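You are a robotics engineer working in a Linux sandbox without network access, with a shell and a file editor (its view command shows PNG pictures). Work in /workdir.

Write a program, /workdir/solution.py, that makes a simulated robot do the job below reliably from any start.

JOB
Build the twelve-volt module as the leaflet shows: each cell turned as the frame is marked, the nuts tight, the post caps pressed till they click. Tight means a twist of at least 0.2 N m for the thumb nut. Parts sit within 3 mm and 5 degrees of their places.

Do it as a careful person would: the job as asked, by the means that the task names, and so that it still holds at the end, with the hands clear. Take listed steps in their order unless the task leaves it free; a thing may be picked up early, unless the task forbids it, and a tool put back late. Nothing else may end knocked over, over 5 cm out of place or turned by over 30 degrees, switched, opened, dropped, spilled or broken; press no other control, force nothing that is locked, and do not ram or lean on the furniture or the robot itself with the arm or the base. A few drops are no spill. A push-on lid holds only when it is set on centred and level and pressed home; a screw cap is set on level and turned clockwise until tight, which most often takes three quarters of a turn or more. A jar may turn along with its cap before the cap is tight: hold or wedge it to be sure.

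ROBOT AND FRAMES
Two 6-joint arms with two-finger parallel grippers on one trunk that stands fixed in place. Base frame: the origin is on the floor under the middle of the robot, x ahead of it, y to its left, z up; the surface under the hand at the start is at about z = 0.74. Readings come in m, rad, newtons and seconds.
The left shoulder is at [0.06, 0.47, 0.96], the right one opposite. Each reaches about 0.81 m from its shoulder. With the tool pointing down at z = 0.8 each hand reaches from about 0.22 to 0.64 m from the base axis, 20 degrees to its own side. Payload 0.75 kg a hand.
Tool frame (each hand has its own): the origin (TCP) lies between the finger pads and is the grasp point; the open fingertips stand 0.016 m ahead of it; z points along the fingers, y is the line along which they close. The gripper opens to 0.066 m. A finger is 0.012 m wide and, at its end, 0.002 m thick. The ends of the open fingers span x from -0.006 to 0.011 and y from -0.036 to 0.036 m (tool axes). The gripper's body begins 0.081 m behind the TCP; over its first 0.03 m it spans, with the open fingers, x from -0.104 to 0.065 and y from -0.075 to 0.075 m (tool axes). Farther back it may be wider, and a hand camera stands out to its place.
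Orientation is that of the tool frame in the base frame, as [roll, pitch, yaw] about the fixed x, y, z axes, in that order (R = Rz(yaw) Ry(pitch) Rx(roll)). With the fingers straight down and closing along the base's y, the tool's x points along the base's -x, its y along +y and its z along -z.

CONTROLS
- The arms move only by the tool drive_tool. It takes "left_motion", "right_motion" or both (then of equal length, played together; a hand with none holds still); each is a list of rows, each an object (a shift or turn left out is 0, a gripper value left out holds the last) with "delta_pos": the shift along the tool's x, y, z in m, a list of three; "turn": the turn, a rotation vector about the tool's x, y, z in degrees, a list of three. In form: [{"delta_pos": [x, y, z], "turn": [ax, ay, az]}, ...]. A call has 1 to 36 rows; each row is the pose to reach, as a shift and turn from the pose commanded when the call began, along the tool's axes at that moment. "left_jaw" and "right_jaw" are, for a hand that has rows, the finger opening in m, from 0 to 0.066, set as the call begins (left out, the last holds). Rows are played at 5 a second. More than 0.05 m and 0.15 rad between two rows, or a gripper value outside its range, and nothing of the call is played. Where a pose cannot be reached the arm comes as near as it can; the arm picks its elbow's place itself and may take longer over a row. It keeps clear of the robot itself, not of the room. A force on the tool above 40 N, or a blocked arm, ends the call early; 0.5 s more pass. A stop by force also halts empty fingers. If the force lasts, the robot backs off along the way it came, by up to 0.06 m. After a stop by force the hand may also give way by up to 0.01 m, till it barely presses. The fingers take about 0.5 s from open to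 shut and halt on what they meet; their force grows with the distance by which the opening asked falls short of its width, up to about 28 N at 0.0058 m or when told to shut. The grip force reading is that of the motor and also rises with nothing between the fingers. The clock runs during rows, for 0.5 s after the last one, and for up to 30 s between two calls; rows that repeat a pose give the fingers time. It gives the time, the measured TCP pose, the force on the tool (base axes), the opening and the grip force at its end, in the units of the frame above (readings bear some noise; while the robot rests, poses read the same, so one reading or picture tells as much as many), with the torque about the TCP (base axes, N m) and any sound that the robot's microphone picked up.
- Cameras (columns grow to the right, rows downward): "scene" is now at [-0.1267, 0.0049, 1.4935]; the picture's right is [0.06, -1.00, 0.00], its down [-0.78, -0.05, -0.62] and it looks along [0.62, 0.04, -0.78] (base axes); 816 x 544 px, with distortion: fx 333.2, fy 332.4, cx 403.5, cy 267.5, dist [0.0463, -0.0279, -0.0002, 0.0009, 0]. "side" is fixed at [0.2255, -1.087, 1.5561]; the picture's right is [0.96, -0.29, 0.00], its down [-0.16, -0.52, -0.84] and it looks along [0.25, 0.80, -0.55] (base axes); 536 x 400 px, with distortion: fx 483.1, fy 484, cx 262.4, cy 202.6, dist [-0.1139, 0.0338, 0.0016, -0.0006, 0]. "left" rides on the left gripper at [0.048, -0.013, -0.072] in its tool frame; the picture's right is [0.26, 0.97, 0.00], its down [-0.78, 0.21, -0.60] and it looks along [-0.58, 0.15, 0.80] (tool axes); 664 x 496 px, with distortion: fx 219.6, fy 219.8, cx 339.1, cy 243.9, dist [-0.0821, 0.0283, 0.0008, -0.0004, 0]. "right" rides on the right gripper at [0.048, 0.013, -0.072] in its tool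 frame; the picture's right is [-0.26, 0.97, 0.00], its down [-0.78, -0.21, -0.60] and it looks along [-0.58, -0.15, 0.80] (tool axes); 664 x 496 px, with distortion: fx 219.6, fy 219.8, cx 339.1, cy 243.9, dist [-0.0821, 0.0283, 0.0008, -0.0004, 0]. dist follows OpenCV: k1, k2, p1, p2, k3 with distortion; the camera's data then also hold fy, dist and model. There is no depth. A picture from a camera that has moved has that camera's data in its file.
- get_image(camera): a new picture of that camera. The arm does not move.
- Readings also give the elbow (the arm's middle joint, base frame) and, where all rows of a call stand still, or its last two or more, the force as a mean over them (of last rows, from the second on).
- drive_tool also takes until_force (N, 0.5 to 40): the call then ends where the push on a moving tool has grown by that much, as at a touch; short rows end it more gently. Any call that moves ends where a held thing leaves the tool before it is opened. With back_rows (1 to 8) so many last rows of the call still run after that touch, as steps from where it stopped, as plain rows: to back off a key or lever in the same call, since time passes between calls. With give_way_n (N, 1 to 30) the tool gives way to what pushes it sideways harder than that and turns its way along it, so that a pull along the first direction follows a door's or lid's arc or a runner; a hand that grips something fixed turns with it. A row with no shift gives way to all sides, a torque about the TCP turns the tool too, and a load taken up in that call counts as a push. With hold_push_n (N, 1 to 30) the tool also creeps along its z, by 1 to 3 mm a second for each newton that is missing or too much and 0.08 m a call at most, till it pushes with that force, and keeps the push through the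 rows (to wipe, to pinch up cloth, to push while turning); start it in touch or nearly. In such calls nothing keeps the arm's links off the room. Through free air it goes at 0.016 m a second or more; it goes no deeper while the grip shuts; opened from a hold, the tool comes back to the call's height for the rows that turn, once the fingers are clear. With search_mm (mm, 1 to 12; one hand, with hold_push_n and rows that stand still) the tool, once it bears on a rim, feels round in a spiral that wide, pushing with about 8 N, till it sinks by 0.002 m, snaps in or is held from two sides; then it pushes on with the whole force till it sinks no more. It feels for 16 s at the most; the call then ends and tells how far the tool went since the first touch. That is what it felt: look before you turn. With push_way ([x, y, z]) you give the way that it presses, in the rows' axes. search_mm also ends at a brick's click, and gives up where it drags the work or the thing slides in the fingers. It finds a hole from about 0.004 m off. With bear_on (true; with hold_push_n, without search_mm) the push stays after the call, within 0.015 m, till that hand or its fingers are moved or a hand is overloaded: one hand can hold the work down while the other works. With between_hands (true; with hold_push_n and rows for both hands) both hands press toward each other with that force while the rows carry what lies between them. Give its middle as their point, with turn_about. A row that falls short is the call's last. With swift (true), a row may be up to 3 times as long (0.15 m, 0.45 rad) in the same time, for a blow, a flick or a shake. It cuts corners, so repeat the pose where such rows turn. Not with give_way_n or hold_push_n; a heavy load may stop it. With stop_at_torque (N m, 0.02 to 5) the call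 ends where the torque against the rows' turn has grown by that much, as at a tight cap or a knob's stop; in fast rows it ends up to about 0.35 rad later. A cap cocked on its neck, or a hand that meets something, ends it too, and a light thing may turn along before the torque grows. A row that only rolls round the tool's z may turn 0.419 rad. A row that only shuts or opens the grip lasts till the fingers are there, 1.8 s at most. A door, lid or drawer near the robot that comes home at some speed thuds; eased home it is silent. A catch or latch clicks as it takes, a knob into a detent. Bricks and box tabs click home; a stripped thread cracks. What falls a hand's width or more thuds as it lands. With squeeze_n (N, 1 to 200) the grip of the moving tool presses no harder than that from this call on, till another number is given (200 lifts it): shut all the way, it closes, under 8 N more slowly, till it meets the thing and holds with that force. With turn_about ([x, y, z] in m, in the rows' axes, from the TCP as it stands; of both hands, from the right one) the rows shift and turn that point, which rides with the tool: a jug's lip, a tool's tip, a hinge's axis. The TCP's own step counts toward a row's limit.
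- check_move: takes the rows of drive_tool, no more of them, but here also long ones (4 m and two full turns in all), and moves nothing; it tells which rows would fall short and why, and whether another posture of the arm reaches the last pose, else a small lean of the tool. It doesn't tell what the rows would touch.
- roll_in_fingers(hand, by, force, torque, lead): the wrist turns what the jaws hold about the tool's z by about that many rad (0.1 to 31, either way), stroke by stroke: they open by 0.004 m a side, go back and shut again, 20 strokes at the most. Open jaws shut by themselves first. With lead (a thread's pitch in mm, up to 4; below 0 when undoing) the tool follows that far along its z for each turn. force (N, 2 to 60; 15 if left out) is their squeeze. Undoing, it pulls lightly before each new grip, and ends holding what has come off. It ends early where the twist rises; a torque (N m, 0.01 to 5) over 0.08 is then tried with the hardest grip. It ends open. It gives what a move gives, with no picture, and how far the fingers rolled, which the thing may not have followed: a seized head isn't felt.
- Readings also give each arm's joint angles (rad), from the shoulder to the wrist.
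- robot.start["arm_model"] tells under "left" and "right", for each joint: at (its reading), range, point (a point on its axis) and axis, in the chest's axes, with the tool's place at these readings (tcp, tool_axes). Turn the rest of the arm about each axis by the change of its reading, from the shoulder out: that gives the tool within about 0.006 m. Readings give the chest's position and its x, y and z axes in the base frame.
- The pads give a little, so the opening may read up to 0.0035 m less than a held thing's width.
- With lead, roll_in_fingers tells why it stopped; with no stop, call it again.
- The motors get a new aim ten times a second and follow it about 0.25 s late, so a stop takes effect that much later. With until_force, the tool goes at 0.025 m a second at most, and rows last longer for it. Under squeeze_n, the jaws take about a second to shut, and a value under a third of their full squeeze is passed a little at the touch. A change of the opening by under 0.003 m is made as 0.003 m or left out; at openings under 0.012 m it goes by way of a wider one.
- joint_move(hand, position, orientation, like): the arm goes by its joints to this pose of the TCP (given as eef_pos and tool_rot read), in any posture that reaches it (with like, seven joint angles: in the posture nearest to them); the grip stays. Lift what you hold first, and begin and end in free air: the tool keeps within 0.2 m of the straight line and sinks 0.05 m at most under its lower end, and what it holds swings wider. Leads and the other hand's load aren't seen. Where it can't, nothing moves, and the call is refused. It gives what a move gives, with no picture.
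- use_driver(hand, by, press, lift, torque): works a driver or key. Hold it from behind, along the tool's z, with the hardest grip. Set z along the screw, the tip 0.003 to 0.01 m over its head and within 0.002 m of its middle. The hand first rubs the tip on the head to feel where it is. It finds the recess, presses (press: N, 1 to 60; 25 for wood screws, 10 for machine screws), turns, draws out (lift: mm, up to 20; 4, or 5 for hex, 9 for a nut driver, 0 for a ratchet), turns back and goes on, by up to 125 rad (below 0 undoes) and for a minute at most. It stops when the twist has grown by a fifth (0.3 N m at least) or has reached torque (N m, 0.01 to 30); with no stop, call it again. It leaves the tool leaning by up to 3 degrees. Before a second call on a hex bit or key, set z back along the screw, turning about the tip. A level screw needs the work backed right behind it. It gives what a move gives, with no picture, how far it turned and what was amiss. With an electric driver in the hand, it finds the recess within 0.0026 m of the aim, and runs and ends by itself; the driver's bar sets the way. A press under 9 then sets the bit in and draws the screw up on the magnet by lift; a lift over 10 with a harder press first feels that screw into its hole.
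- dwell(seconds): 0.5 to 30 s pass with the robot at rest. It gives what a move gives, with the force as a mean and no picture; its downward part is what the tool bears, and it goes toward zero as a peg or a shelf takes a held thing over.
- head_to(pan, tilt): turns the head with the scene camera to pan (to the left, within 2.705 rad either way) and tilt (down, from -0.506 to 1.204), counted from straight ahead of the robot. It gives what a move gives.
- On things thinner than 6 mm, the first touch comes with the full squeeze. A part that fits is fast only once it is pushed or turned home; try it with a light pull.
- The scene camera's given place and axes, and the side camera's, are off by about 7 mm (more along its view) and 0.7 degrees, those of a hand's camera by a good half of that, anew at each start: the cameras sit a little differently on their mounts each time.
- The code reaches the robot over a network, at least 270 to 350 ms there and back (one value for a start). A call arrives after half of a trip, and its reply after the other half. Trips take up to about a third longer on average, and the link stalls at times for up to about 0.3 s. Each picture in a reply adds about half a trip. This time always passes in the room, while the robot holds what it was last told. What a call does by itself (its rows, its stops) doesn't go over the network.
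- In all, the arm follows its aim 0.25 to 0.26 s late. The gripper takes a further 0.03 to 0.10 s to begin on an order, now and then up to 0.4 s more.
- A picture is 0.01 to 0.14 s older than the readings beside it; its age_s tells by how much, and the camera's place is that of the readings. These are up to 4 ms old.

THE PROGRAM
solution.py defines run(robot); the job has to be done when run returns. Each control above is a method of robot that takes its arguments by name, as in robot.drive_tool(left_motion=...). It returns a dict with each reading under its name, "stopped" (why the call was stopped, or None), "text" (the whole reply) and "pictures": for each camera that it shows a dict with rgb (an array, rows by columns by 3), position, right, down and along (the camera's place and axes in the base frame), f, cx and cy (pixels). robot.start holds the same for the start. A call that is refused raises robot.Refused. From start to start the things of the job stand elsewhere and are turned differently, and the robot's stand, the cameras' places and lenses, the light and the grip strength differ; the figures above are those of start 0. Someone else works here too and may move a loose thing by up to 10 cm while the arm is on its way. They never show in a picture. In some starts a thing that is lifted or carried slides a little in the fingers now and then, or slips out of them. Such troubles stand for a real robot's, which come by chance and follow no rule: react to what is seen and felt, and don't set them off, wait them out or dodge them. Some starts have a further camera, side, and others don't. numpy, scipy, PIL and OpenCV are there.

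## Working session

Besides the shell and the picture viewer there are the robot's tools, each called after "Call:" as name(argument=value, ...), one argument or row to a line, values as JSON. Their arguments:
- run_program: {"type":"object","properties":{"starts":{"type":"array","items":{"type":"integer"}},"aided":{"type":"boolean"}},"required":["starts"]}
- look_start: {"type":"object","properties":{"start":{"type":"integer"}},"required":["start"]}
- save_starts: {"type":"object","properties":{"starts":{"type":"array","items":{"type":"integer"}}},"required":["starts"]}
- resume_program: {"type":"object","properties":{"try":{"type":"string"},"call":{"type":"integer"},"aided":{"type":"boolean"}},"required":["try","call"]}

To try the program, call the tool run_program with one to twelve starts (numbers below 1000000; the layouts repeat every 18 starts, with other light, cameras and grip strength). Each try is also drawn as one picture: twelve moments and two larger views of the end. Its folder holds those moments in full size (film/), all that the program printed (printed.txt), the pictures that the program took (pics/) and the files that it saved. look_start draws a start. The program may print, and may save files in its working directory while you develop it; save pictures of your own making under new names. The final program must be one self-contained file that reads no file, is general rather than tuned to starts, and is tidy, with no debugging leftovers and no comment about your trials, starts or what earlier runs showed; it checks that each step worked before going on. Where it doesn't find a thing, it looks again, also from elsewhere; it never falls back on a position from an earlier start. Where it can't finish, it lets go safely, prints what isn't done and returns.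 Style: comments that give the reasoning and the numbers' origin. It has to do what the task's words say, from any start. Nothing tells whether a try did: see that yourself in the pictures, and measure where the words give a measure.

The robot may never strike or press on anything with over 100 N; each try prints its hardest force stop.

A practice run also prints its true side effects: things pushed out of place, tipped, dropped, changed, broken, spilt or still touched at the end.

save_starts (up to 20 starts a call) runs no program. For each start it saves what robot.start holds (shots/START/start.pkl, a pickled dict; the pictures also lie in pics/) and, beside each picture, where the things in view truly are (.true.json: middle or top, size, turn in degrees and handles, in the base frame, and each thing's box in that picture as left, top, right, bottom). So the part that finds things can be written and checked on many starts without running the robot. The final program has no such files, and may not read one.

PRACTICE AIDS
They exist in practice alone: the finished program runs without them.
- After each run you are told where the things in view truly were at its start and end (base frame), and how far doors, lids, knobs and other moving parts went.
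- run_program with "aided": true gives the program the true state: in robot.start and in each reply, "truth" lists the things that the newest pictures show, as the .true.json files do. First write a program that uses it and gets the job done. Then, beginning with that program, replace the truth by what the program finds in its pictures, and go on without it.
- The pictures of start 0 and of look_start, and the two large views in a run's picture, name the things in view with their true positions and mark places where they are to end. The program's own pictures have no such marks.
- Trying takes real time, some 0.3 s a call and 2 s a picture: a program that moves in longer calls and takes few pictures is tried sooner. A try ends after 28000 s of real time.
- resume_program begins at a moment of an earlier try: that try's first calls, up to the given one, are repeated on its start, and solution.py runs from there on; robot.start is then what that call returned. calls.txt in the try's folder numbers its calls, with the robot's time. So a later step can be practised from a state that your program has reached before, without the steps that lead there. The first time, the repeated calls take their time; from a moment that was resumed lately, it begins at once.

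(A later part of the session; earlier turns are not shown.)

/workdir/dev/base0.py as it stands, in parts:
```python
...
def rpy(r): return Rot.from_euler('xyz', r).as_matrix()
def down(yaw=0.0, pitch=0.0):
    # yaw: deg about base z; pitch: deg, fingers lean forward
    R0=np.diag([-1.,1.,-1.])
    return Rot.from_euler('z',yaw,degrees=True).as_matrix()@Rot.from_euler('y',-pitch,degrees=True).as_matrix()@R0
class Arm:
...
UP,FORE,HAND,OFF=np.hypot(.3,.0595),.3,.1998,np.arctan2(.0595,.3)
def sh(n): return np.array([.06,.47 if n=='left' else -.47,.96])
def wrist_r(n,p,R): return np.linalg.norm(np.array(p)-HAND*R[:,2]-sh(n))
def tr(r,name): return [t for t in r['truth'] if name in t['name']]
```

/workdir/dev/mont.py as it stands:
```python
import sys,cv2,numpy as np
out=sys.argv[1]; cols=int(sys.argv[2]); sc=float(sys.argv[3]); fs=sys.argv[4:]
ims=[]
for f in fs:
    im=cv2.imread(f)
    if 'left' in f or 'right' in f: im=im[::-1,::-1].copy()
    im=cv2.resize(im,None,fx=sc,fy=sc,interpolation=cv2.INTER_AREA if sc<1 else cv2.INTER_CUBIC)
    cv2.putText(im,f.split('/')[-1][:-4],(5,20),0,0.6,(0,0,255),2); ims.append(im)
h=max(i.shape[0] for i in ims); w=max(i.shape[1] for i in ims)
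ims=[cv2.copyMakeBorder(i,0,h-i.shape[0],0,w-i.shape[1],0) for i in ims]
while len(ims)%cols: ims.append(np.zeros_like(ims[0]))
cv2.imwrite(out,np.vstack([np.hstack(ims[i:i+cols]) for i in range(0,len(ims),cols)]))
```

View /workdir/pics/m.png

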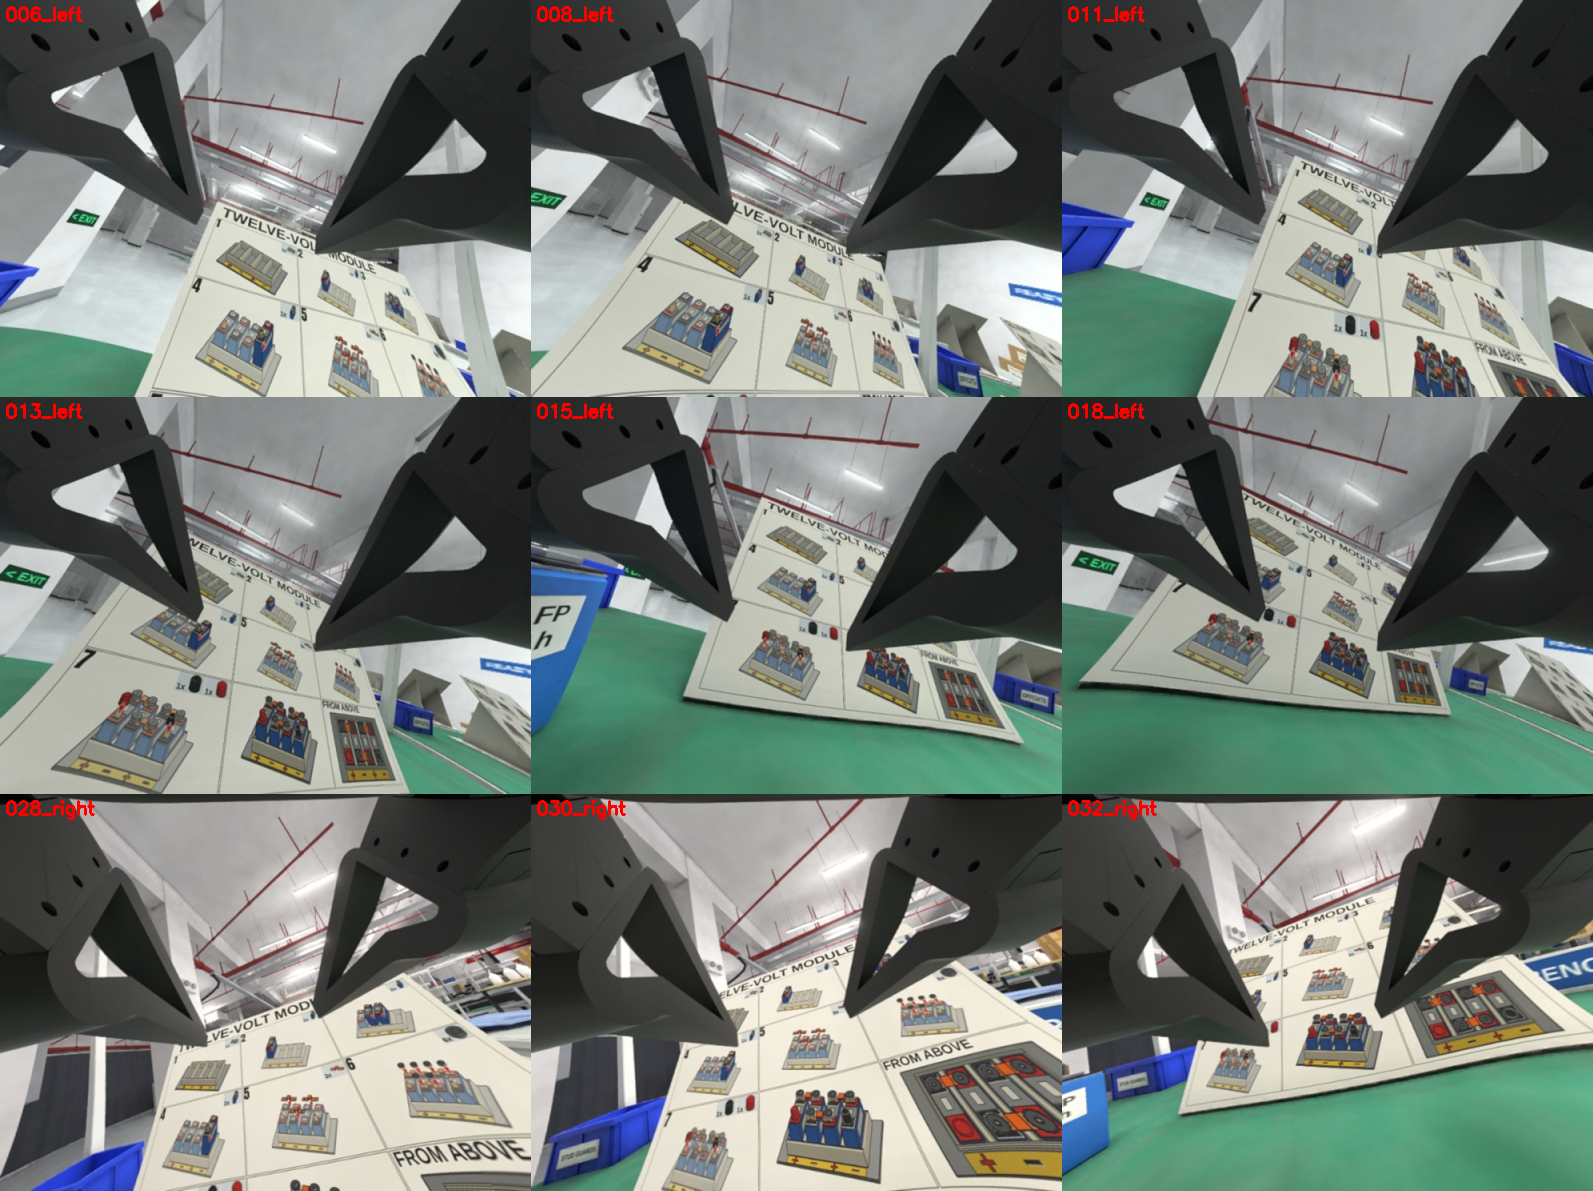

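```bash
cd /workdir; python3 -c "
import cv2,numpy as np
P='runs/003_start0/pics/'
def c(f,x0,y0,x1,y1,s):
    im=cv2.imread(P+f)[::-1,::-1]; return cv2.resize(im[y0:y1,x0:x1],(800,520),interpolation=cv2.INTER_CUBIC)
a=c('030_right.png',270,300,664,496,2); b=c('028_right.png',180,230,664,496,2); d=c('013_left.png',50,250,400,496,2); e=c('008_left.png',100,250,480,490,2)
cv2.imwrite('pics/m.png',np.vstack([np.hstack([a,b]),np.hstack([d,e])]))
"; python3 dev/mont.py pics/m2.png 2 1 runs/003_start0/pics/{045_left,049_left,053_scene,054_side}.png
```

```text
(no output)
```

View /workdir/pics/m.png

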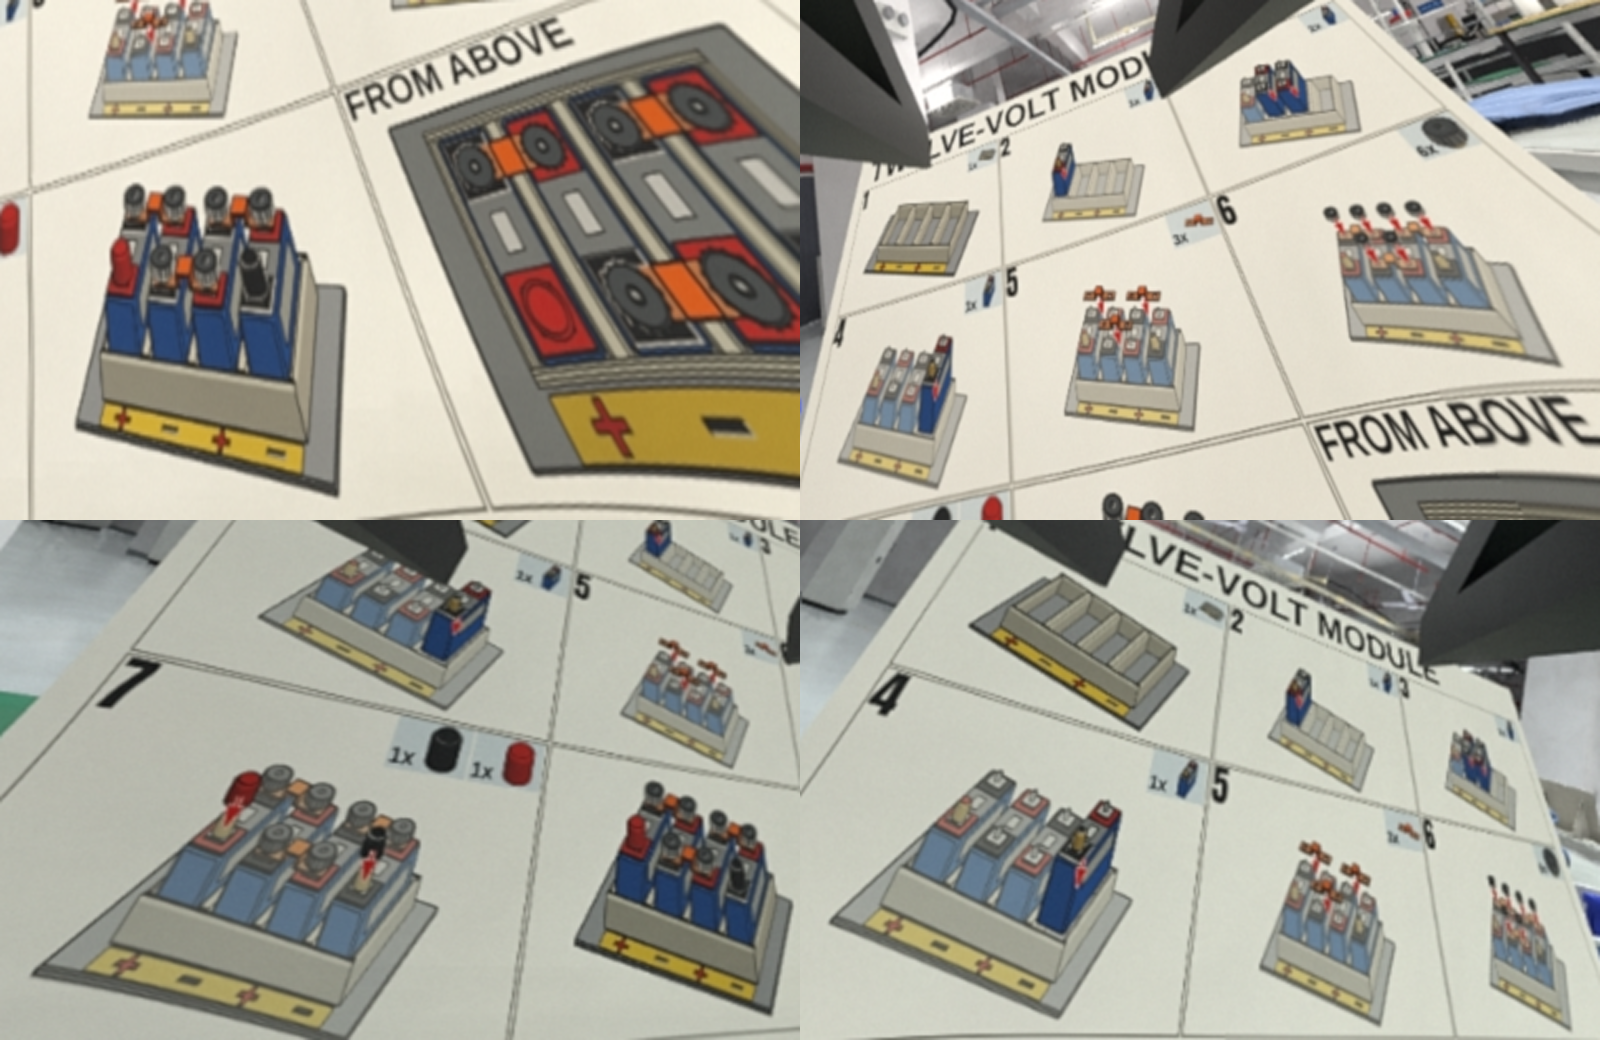

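View /workdir/pics/m2.png

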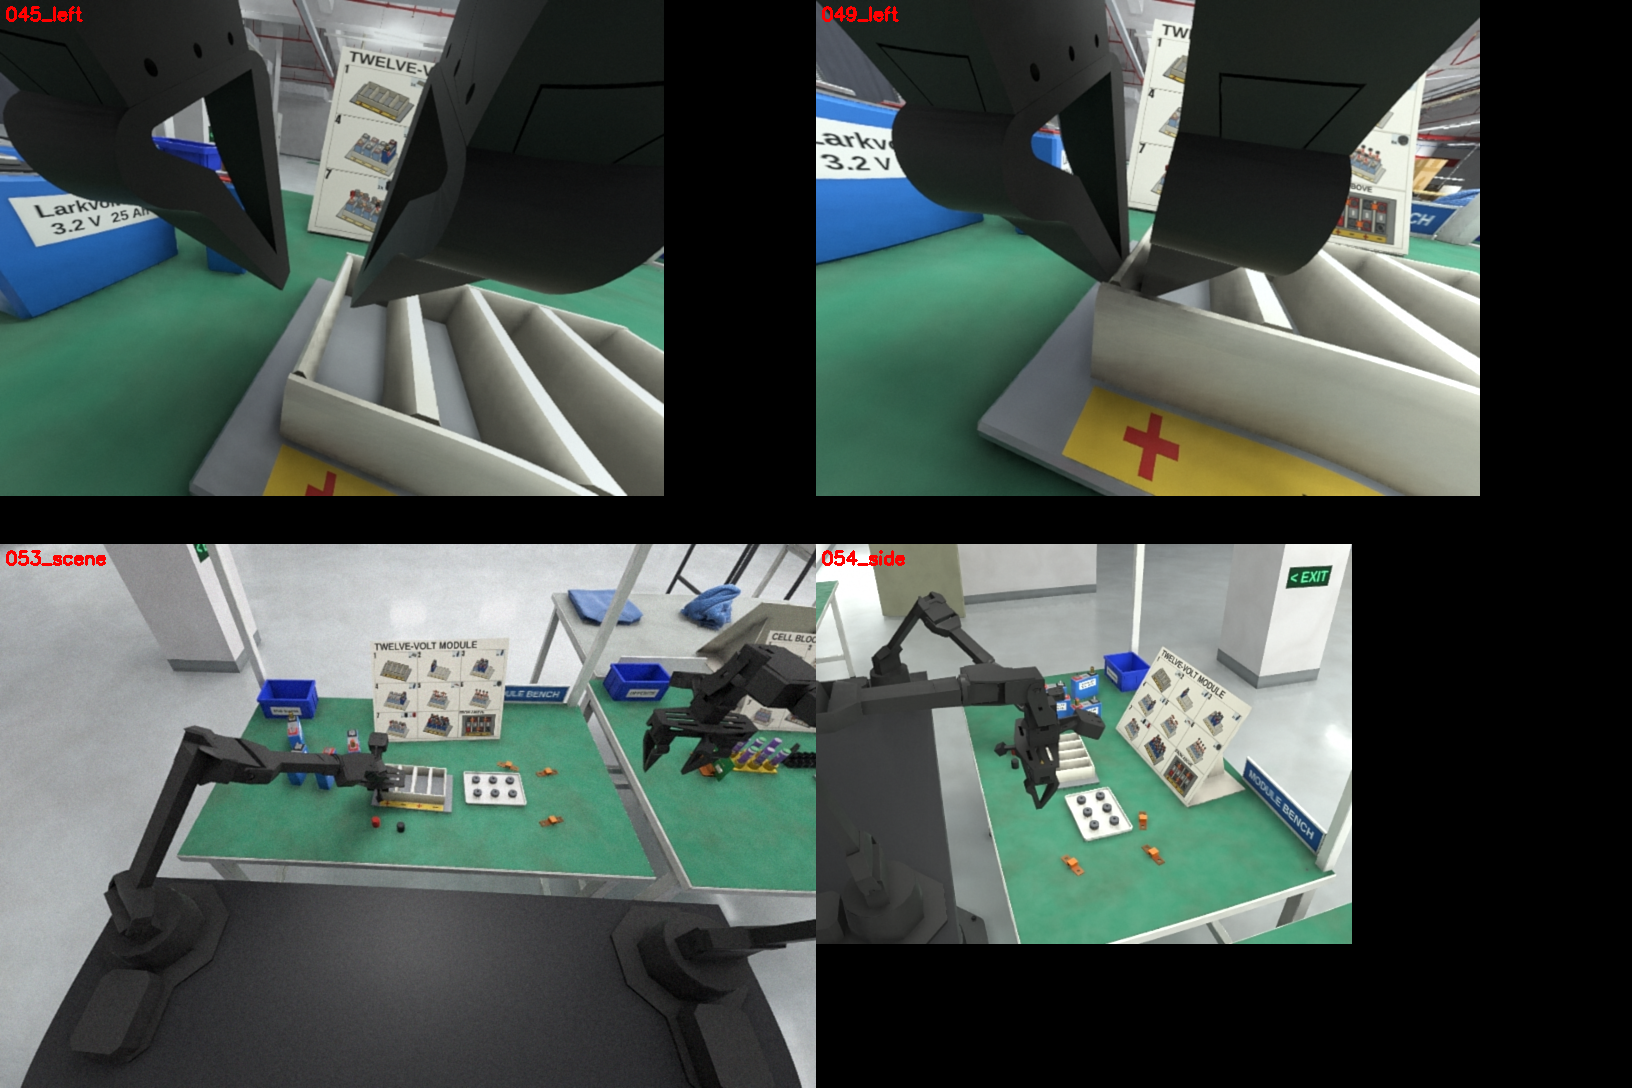

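```bash
cd /workdir; cat >> dev/base0.py <<'E'
def mk(robot):
    L=Arm(robot,'left'); R=Arm(robot,'right')
    def go(A,p,yaw,pitch,pic=True,what='frame',hold=2,**kw):
        Q=down(yaw,pitch); w=wrist_r(A.n,p,Q)
        if w>0.6: print('skip',p,w); return
        r=A.go(p,Q,hold=hold,**kw)
        print(A.n,np.round(p,4),'w %.3f'%w,r[A.n+'_eef_pos'],r[A.n+'_tool_rot'],'F',r[A.n+'_force'],r[A.n+'_moment'],r[A.n+'_width'],r['stopped'],r['time'])
        if pic:
            r2=robot.get_image(camera=A.n if pic is True else pic); print('   ',[(t['centre'],t['yaw'],t['tilt']) for t in tr(r2,what)])
        return r
    return L,R,go
E
cat dev/base0.py > solution.py; cat >> solution.py <<'E'
def run(robot):
    L,R,go=mk(robot)
    r=R.go([0.35,-0.45,1.05],down(0))
    c=np.array([0.538,0.013]); a=np.radians(-7); ex=np.array([np.cos(a),np.sin(a)]); ey=np.array([-ex[1],ex[0]])
    w=c+0.044*ey
    go(L,[w[0],w[1],0.88],-7,30,jaw=0.03)
    go(L,[w[0],w[1],0.81],-7,30)
    go(L,[w[0],w[1],0.770],-7,30,step=0.01)
    go(L,[w[0],w[1],0.770],-7,30,jaw=0)
    for k in range(1,9):
        go(L,[w[0]-0.01*k,w[1]-0.004*k,0.770],-7,30,step=0.005,pic='side')
    w=w+[-0.08,-0.032]
    for k in range(1,6):
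        go(L,[w[0],w[1],0.770+0.012*k],-7,30,step=0.005,pic='side')
    go(L,[w[0],w[1],0.770],-7,30,step=0.005,pic='side')
    go(L,[w[0],w[1],0.770],-7,30,jaw=0.03,pic='side')
    go(L,[w[0],w[1],0.87],-7,30)
    robot.get_image(camera='scene');robot.get_image(camera='side')
E
```

```text
(no output)
```

Call:
run_program(
  starts=[0],
  aided=true,
)

```text
start 0: the program ran to its end; ended at 54 s after 43 calls; force stops 0; side effects: none; picture: runs/004_start0/film.png
truly, at the start (base frame, m): module frame middle [0.538, 0.013, 0.762], turned -97.0 degrees; red-post cell middle [0.657, 0.208, 0.793], turned -78.0 degrees; two-stud cell middle [0.573, 0.277, 0.79], turned 82.0 degrees; two-stud cell middle [0.585, 0.367, 0.79], turned -96.0 degrees; black-post cell middle [0.719, 0.408, 0.793], turned -74.0 degrees; sleeved copper link middle [0.649, -0.275, 0.747], turned -112.0 degrees; sleeved copper link middle [0.625, -0.39, 0.747], turned -76.0 degrees; sleeved copper link middle [0.438, -0.364, 0.747], turned -71.0 degrees; thumb nut middle [0.522, -0.168, 0.753], turned -89.0 degrees; thumb nut middle [0.522, -0.218, 0.753], turned -89.0 degrees; thumb nut middle [0.523, -0.268, 0.753], turned -89.0 degrees; thumb nut middle [0.574, -0.168, 0.753], turned -89.0 degrees; thumb nut middle [0.574, -0.218, 0.753], turned -89.0 degrees; thumb nut middle [0.575, -0.268, 0.753], turned -89.0 degrees; red post cap middle [0.403, 0.116, 0.753], turned -88.0 degrees; black post cap middle [0.39, 0.047, 0.753], turned -106.0 degrees
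truly, at the end (base frame, m): module frame middle [0.47, -0.005, 0.762], turned -92.0 degrees; red-post cell middle [0.657, 0.208, 0.793], turned -78.0 degrees; two-stud cell middle [0.573, 0.277, 0.79], turned 82.0 degrees; two-stud cell middle [0.585, 0.367, 0.79], turned -96.0 degrees; black-post cell middle [0.719, 0.408, 0.793], turned -74.0 degrees; sleeved copper link middle [0.649, -0.275, 0.747], turned -112.0 degrees; sleeved copper link middle [0.625, -0.39, 0.747], turned -76.0 degrees; sleeved copper link middle [0.438, -0.364, 0.747], turned -71.0 degrees; thumb nut middle [0.522, -0.168, 0.753], turned -89.0 degrees; thumb nut middle [0.522, -0.218, 0.753], turned -89.0 degrees; thumb nut middle [0.523, -0.268, 0.753], turned -89.0 degrees; thumb nut middle [0.574, -0.168, 0.753], turned -89.0 degrees; thumb nut middle [0.574, -0.218, 0.753], turned -89.0 degrees; thumb nut middle [0.575, -0.268, 0.753], turned -89.0 degrees; red post cap middle [0.376, 0.114, 0.753], turned -87.0 degrees; black post cap middle [0.379, 0.047, 0.753], turned -103.0 degrees
77  ] w 0.544 [0.5305, 0.054, 0.7725] [3.129, 0.543, 3.016] F [20.9, -10.1, 1.8] [0.5, 0.05, 0.05] 0.0107 None 19.6
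    [([0.531, 0.015, 0.762], -94.0, 0)]
left [0.5034 0.0407 0.77  ] w 0.541 [0.5241, 0.0544, 0.7723] [3.133, 0.54, 3.035] F [21.8, -6.9, -0.3] [0.17, -0.08, 0.02] 0.0107 None 21.9
    [([0.525, 0.015, 0.762], -93.0, 0)]
left [0.4934 0.0367 0.77  ] w 0.538 [0.5167, 0.054, 0.7723] [3.133, 0.541, 3.047] F [21.4, -6.5, 0.2] [0.21, 0.02, 0.22] 0.0107 None 24.3
    [([0.519, 0.015, 0.762], -92.0, 0)]
left [0.4834 0.0327 0.77  ] w 0.535 [0.5097, 0.0527, 0.7721] [3.133, 0.541, 3.058] F [21.7, -5.3, 0.5] [0.18, -0.02, 0.27] 0.0108 None 26.7
    [([0.513, 0.014, 0.762], -91.0, 0)]
left [0.4734 0.0287 0.77  ] w 0.532 [0.5033, 0.0511, 0.7717] [3.133, 0.543, 3.065] F [20.6, -1.8, 1.4] [-0.04, -0.07, 0.13] 0.0108 None 29.0
    [([0.508, 0.012, 0.762], -90.0, 0)]
left [0.4634 0.0247 0.77  ] w 0.530 [0.4925, 0.047, 0.7715] [3.133, 0.541, 3.068] F [20.6, -1.7, 2.2] [-0.02, -0.19, 0.21] 0.0108 None 31.4
    [([0.498, 0.008, 0.762], -90.0, 0)]
left [0.4634 0.0247 0.782 ] w 0.529 [0.4841, 0.0448, 0.771] [3.129, 0.523, 3.069] F [17.2, -3.3, -4.6] [-0.06, -0.25, 0.28] 0.0108 None 33.8
    [([0.489, 0.005, 0.762], -89.0, 0)]
left [0.4634 0.0247 0.794 ] w 0.529 [0.4756, 0.0428, 0.771] [3.121, 0.504, 3.063] F [16.5, -8.5, -9.1] [-0.23, -0.19, 0.28] 0.0109 None 36.1
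    [([0.481, 0.003, 0.762], -89.0, 0)]
left [0.4634 0.0247 0.806 ] w 0.530 [0.4692, 0.0419, 0.7714] [3.11, 0.487, 3.054] F [16.1, -10.5, -14.8] [-0.17, -0.1, 0.28] 0.011 None 38.5
    [([0.475, 0.003, 0.762], -88.0, 0)]
left [0.4634 0.0247 0.818 ] w 0.530 [0.4643, 0.0426, 0.7717] [3.094, 0.471, 3.042] F [12.3, -9.3, -19.4] [-0.3, -0.28, 0.28] 0.0114 None 40.8
    [([0.47, 0.003, 0.763], -88.0, 0)]
left [0.4634 0.0247 0.83  ] w 0.531 [0.4599, 0.0434, 0.7721] [3.079, 0.454, 3.032] F [11.9, -11.0, -22.0] [-0.33, -0.28, 0.27] 0.0118 None 43.2
    [([0.466, 0.004, 0.763], -87.0, 0)]
left [0.4634 0.0247 0.77  ] w 0.530 [0.4657, 0.0343, 0.7724] [3.124, 0.508, 3.04] F [-11.3, 16.8, 11.4] [0.51, 0.4, 0.38] 0.0107 None 47.5
    [([0.47, -0.005, 0.762], -92.0, 0)]
left [0.4634 0.0247 0.77  ] w 0.530 [0.4643, 0.0262, 0.7732] [3.14, 0.517, 3.03] F [-5.6, 10.6, 3.8] [0.25, 0.03, 0.11] 0.0298 None 49.7
    [([0.47, -0.005, 0.762], -92.0, 0)]
left [0.4634 0.0247 0.87  ] w 0.536 [0.4613, 0.028, 0.8479] [3.112, 0.492, 3.011] F [-0.8, 0.6, -5.3] [-0.16, -0.12, -0.13] 0.0298 None 52.0
    [([0.47, -0.005, 0.762], -92.0, 0)]
```

```bash
cd /workdir; cat runs/004*/printed.txt
```

```text
left [0.5434 0.0567 0.88  ] w 0.563 [0.5398, 0.0579, 0.8803] [-3.138, 0.513, 3.023] F [-10.3, 10.5, 0.8] [0.13, 0.17, 0.12] 0.03 None 5.4
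    [([0.538, 0.013, 0.762], -97.0, 0)]
left [0.5434 0.0567 0.81  ] w 0.556 [0.5424, 0.0556, 0.8136] [-3.133, 0.522, 3.027] F [-1.7, 1.6, 3.4] [0.13, 0.19, 0.12] 0.03 None 7.5
    [([0.538, 0.013, 0.762], -97.0, 0)]
left [0.5434 0.0567 0.77  ] w 0.556 [0.5413, 0.0565, 0.7722] [-3.138, 0.517, 3.023] F [-6.3, 7.5, 3.3] [0.15, 0.18, 0.12] 0.03 None 10.3
    [([0.538, 0.013, 0.762], -97.0, 0)]
left [0.5434 0.0567 0.77  ] w 0.556 [0.5403, 0.0535, 0.7723] [-3.14, 0.522, 3.011] F [-5.5, 3.1, 3.1] [0.11, 0.12, -0.14] 0.011 None 12.6
    [([0.537, 0.014, 0.762], -97.0, 0)]
left [0.5334 0.0527 0.77  ] w 0.552 [0.54, 0.0532, 0.7724] [3.133, 0.536, 2.998] F [15.4, -13.3, 1.8] [0.45, 0.22, -0.09] 0.011 None 14.9
    [([0.537, 0.014, 0.762], -97.0, 0)]
left [0.5234 0.0487 0.77  ] w 0.548 [0.5367, 0.0537, 0.7724] [3.131, 0.541, 3.006] F [19.5, -12.2, 1.6] [0.29, 0.02, -0.14] 0.0109 None 17.2
    [([0.535, 0.014, 0.762], -96.0, 0)]
left [0.5134 0.0447 0.77  ] w 0.544 [0.5305, 0.054, 0.7725] [3.129, 0.543, 3.016] F [20.9, -10.1, 1.8] [0.5, 0.05, 0.05] 0.0107 None 19.6
    [([0.531, 0.015, 0.762], -94.0, 0)]
left [0.5034 0.0407 0.77  ] w 0.541 [0.5241, 0.0544, 0.7723] [3.133, 0.54, 3.035] F [21.8, -6.9, -0.3] [0.17, -0.08, 0.02] 0.0107 None 21.9
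    [([0.525, 0.015, 0.762], -93.0, 0)]
left [0.4934 0.0367 0.77  ] w 0.538 [0.5167, 0.054, 0.7723] [3.133, 0.541, 3.047] F [21.4, -6.5, 0.2] [0.21, 0.02, 0.22] 0.0107 None 24.3
    [([0.519, 0.015, 0.762], -92.0, 0)]
left [0.4834 0.0327 0.77  ] w 0.535 [0.5097, 0.0527, 0.7721] [3.133, 0.541, 3.058] F [21.7, -5.3, 0.5] [0.18, -0.02, 0.27] 0.0108 None 26.7
    [([0.513, 0.014, 0.762], -91.0, 0)]
left [0.4734 0.0287 0.77  ] w 0.532 [0.5033, 0.0511, 0.7717] [3.133, 0.543, 3.065] F [20.6, -1.8, 1.4] [-0.04, -0.07, 0.13] 0.0108 None 29.0
    [([0.508, 0.012, 0.762], -90.0, 0)]
left [0.4634 0.0247 0.77  ] w 0.530 [0.4925, 0.047, 0.7715] [3.133, 0.541, 3.068] F [20.6, -1.7, 2.2] [-0.02, -0.19, 0.21] 0.0108 None 31.4
    [([0.498, 0.008, 0.762], -90.0, 0)]
left [0.4634 0.0247 0.782 ] w 0.529 [0.4841, 0.0448, 0.771] [3.129, 0.523, 3.069] F [17.2, -3.3, -4.6] [-0.06, -0.25, 0.28] 0.0108 None 33.8
    [([0.489, 0.005, 0.762], -89.0, 0)]
left [0.4634 0.0247 0.794 ] w 0.529 [0.4756, 0.0428, 0.771] [3.121, 0.504, 3.063] F [16.5, -8.5, -9.1] [-0.23, -0.19, 0.28] 0.0109 None 36.1
    [([0.481, 0.003, 0.762], -89.0, 0)]
left [0.4634 0.0247 0.806 ] w 0.530 [0.4692, 0.0419, 0.7714] [3.11, 0.487, 3.054] F [16.1, -10.5, -14.8] [-0.17, -0.1, 0.28] 0.011 None 38.5
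    [([0.475, 0.003, 0.762], -88.0, 0)]
left [0.4634 0.0247 0.818 ] w 0.530 [0.4643, 0.0426, 0.7717] [3.094, 0.471, 3.042] F [12.3, -9.3, -19.4] [-0.3, -0.28, 0.28] 0.0114 None 40.8
    [([0.47, 0.003, 0.763], -88.0, 0)]
left [0.4634 0.0247 0.83  ] w 0.531 [0.4599, 0.0434, 0.7721] [3.079, 0.454, 3.032] F [11.9, -11.0, -22.0] [-0.33, -0.28, 0.27] 0.0118 None 43.2
    [([0.466, 0.004, 0.763], -87.0, 0)]
left [0.4634 0.0247 0.77  ] w 0.530 [0.4657, 0.0343, 0.7724] [3.124, 0.508, 3.04] F [-11.3, 16.8, 11.4] [0.51, 0.4, 0.38] 0.0107 None 47.5
    [([0.47, -0.005, 0.762], -92.0, 0)]
left [0.4634 0.0247 0.77  ] w 0.530 [0.4643, 0.0262, 0.7732] [3.14, 0.517, 3.03] F [-5.6, 10.6, 3.8] [0.25, 0.03, 0.11] 0.0298 None 49.7
    [([0.47, -0.005, 0.762], -92.0, 0)]
left [0.4634 0.0247 0.87  ] w 0.536 [0.4613, 0.028, 0.8479] [3.112, 0.492, 3.011] F [-0.8, 0.6, -5.3] [-0.16, -0.12, -0.13] 0.0298 None 52.0
    [([0.47, -0.005, 0.762], -92.0, 0)]
```

```bash
cd /workdir; cat >> dev/base0.py <<'E'
def Rz(a): c,s=np.cos(a),np.sin(a); return np.array([[c,-s,0],[s,c,0],[0,0,1.]])
def Ry(a): c,s=np.cos(a),np.sin(a); return np.array([[c,0,s],[0,1,0],[-s,0,c]])
def fk(n,q):
    # q: 6 joints with all vertical axes counted about +z
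    A=Rz(q[0])@Ry(q[1]); B=A@Ry(q[2]); R=B@Rz(q[3])@Ry(q[4])@Rz(q[5])
    return sh(n)+A@[.0595,0,.3]+B@[0,0,.3]+HAND*R[:,2],R
def ik(n,p,R):
    w=np.array(p)-HAND*R[:,2]-sh(n); q0=np.arctan2(w[1],w[0]); r=np.hypot(w[0],w[1]); d=np.linalg.norm(w)
    e=np.arccos(np.clip((d*d-UP*UP-FORE*FORE)/(2*UP*FORE),-1,1))
    q1=np.arctan2(r,w[2])-np.arctan2(FORE*np.sin(e),UP+FORE*np.cos(e))-OFF; q2=e+OFF
    M=(Rz(q0)@Ry(q1+q2)).T@R
    return np.array([q0,q1,q2,np.arctan2(M[1,2],M[0,2]),np.arccos(np.clip(M[2,2],-1,1)),np.arctan2(M[2,1],-M[2,0])])
def qread(n,r):
    q=np.array(r[n+'_joint angles'])[[0,1,3,4,5,6]]
    return q*([-1,1,1,-1,1,-1] if n=='left' else 1)
E
cat dev/base0.py > solution.py; cat >> solution.py <<'E'
def run(robot):
    np.set_printoptions(precision=1,suppress=True,linewidth=200)
    L,R,go=mk(robot); log=[]
    def rec(tag,r):
        r={k:v for k,v in r.items() if k not in('pictures','truth')}
        log.append((tag,R.p.copy(),R.R.copy(),r))
        qc=ik('right',R.p,R.R); q=ik('right',r['right_eef_pos'],rpy(r['right_tool_rot']))
        print(tag,r['time'],'dp',(np.array(r['right_eef_pos'])-R.p)*1e3,'dq',(q-qc)*1e3,'F',r['right_force'],r['right_moment'])
    L.go([0.35,0.45,1.05],down(0))
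    p0=np.array([0.42,-0.12,0.88]); Q=down(30)
    for d in ([0,0,.08],[0,0,-.06],[.03,.03,0],[-.05,-.05,0],[.05,-.05,0],[-.05,.05,0]):
        R.go(p0+d,Q); rec('from %s'%d,R.go(p0,Q))
        rec('  hold',R.go(p0,Q,hold=4)); rec('  dwell',robot.dwell(seconds=3))
    q0=ik('right',p0,Q)
    for j in range(6):
        print('joint',j)
        for k in [1,2,3,4,5,6,5,4,3,2,1,0,-1,-2,-3,-2,-1,0]:
            q=q0.copy(); q[j]+=k*0.008; rec('j%d %d'%(j,k),R.go(*fk('right',q)))
    pickle.dump(log,open('log.pkl','wb'))
E
```

```text
(no output)
```

Call:
run_program(
  starts=[0],
)

```text
start 0: the program ran to its end; ended at 168 s after 133 calls; force stops 0; side effects: none; picture: runs/005_start0/film.png
truly, at the start (base frame, m): module frame middle [0.538, 0.013, 0.762], turned -97.0 degrees; red-post cell middle [0.657, 0.208, 0.793], turned -78.0 degrees; two-stud cell middle [0.573, 0.277, 0.79], turned 82.0 degrees; two-stud cell middle [0.585, 0.367, 0.79], turned -96.0 degrees; black-post cell middle [0.719, 0.408, 0.793], turned -74.0 degrees; sleeved copper link middle [0.649, -0.275, 0.747], turned -112.0 degrees; sleeved copper link middle [0.625, -0.39, 0.747], turned -76.0 degrees; sleeved copper link middle [0.438, -0.364, 0.747], turned -71.0 degrees; thumb nut middle [0.522, -0.168, 0.753], turned -89.0 degrees; thumb nut middle [0.522, -0.218, 0.753], turned -89.0 degrees; thumb nut middle [0.523, -0.268, 0.753], turned -89.0 degrees; thumb nut middle [0.574, -0.168, 0.753], turned -89.0 degrees; thumb nut middle [0.574, -0.218, 0.753], turned -89.0 degrees; thumb nut middle [0.575, -0.268, 0.753], turned -89.0 degrees; red post cap middle [0.403, 0.116, 0.753], turned -88.0 degrees; black post cap middle [0.39, 0.047, 0.753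], turned -106.0 degrees
truly, at the end (base frame, m): module frame middle [0.538, 0.013, 0.762], turned -97.0 degrees; red-post cell middle [0.657, 0.208, 0.793], turned -78.0 degrees; two-stud cell middle [0.573, 0.277, 0.79], turned 82.0 degrees; two-stud cell middle [0.585, 0.367, 0.79], turned -96.0 degrees; black-post cell middle [0.719, 0.408, 0.793], turned -74.0 degrees; sleeved copper link middle [0.649, -0.275, 0.747], turned -112.0 degrees; sleeved copper link middle [0.625, -0.39, 0.747], turned -76.0 degrees; sleeved copper link middle [0.438, -0.364, 0.747], turned -71.0 degrees; thumb nut middle [0.522, -0.168, 0.753], turned -89.0 degrees; thumb nut middle [0.522, -0.218, 0.753], turned -89.0 degrees; thumb nut middle [0.523, -0.268, 0.753], turned -89.0 degrees; thumb nut middle [0.574, -0.168, 0.753], turned -89.0 degrees; thumb nut middle [0.574, -0.218, 0.753], turned -89.0 degrees; thumb nut middle [0.575, -0.268, 0.753], turned -89.0 degrees; red post cap middle [0.403, 0.116, 0.753], turned -88.0 degrees; black post cap middle [0.39, 0.047, 0.753], turned -106.0 degrees
 4.2  6.9 -2.7] F [-3.9, -2.3, 0.1] [0.04, 0.0, -0.02]
j4 -2 144.4 dp [ 0.1  0.6 -2.7] dq [-0.4 10.4 -9.   2.9  6.6 -1.4] F [1.0, 1.0, 0.8] [-0.18, 0.11, 0.02]
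j4 -3 145.4 dp [-0.5 -0.7 -2.7] dq [-0.7  9.2 -7.2  1.1 11.4 -3.1] F [-4.6, -4.7, -1.0] [-0.02, 0.12, 0.03]
j4 -2 146.4 dp [ 0.7  0.6 -2.5] dq [-0.6  9.9 -8.6  1.1  4.2 -3. ] F [-0.4, -0.2, 0.8] [-0.07, 0.17, -0.01]
j4 -1 147.5 dp [ 1.9  1.7 -2.6] dq [-0.6 10.  -8.5  1.1 -4.1 -3. ] F [5.6, 5.6, 1.3] [-0.14, 0.05, 0.05]
j4 0 148.5 dp [ 1.3  1.1 -2.8] dq [-1.  10.3 -8.3  2.1 -0.4 -3.7] F [1.0, 0.6, 0.1] [0.04, -0.11, 0.04]
joint 5
j5 1 149.6 dp [ 1.2  1.1 -2.9] dq [-0.9 10.1 -7.7  2.1 -0.9 -7.6] F [2.3, 2.0, 0.4] [0.03, -0.06, 0.08]
j5 2 150.7 dp [ 1.2  1.1 -2.9] dq [-0.9 10.1 -7.7  2.2 -0.9 -7.6] F [-1.5, -1.5, -0.6] [0.11, -0.14, 0.05]
j5 3 151.7 dp [ 1.2  1.1 -2.8] dq [-0.9 10.  -7.8  2.2 -0.7 -8.6] F [-0.3, -1.5, -0.7] [0.1, -0.12, 0.07]
j5 4 152.7 dp [ 1.2  1.2 -2.8] dq [-0.8 10.2 -8.2  2.2 -0.5 -7.5] F [1.4, 1.0, -0.3] [0.01, -0.09, 0.05]
j5 5 153.7 dp [ 1.1  1.1 -2.9] dq [-0.7  9.2 -6.   1.9 -2.6 -8.3] F [2.0, 2.2, 0.5] [0.01, -0.05, 0.01]
j5 6 154.8 dp [ 1.1  1.1 -2.9] dq [-0.8  9.8 -7.2  2.2 -1.2 -6.5] F [-2.3, -1.7, -0.2] [0.08, -0.13, 0.03]
j5 5 155.8 dp [ 1.   1.1 -2.9] dq [-0.7  9.6 -6.7  2.2 -1.4  1.7] F [1.6, 2.7, 0.2] [0.01, -0.08, 0.02]
j5 4 156.8 dp [ 1.   1.  -2.9] dq [-0.8  9.3 -6.3  2.2 -1.6  4.5] F [1.1, 1.7, 0.3] [-0.02, -0.07, 0.01]
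j5 3 157.9 dp [ 0.9  1.  -3. ] dq [-0.9 10.6 -8.1  2.8  1.   2.3] F [1.6, 2.3, -0.3] [-0.01, -0.08, -0.01]
j5 2 159.0 dp [ 0.8  0.9 -3. ] dq [-0.9 10.1 -7.3  2.7  0.6  3.3] F [1.6, 1.9, -0.3] [-0.01, -0.09, -0.02]
j5 1 160.0 dp [ 0.6  0.7 -3. ] dq [-0.9  9.1 -5.5  2.7 -0.1  4.3] F [2.0, 1.1, 0.3] [0.0, -0.06, 0.0]
j5 0 161.1 dp [ 0.6  0.7 -3. ] dq [-0.8  9.1 -5.6  2.7 -0.1  1.3] F [-1.8, -1.9, -1.1] [0.08, -0.15, -0.01]
j5 -1 162.2 dp [ 0.6  0.7 -2.9] dq [-0.7  8.3 -4.6  2.4 -1.3  3.5] F [-2.9, -1.5, -0.8] [0.1, -0.16, 0.0]
j5 -2 163.2 dp [ 0.7  0.8 -2.9] dq [-1.6  9.2 -6.1  4.7 -0.1  1.9] F [-2.9, -1.1, 0.3] [0.1, -0.18, -0.03]
j5 -3 164.3 dp [ 0.7  0.8 -2.8] dq [-1.5  8.4 -5.1  4.4 -1.3  1.1] F [-2.0, -2.0, 0.1] [0.09, -0.2, 0.01]
j5 -2 165.3 dp [ 0.8  0.8 -2.7] dq [-1.6  8.6 -5.6  4.4 -0.8 -4. ] F [-2.0, -1.4, 0.0] [0.06, -0.15, 0.0]
j5 -1 166.3 dp [ 0.8  0.7 -2.7] dq [-1.9  9.  -6.4  4.7  0.5 -9.3] F [3.5, 3.3, 0.7] [-0.09, 0.03, 0.02]
j5 0 167.4 dp [ 0.7  0.7 -2.8] dq [ -1.7   8.8  -5.8   4.7  -0.  -10.2] F [0.7, 0.4, -0.7] [0.03, -0.09, 0.01]
```

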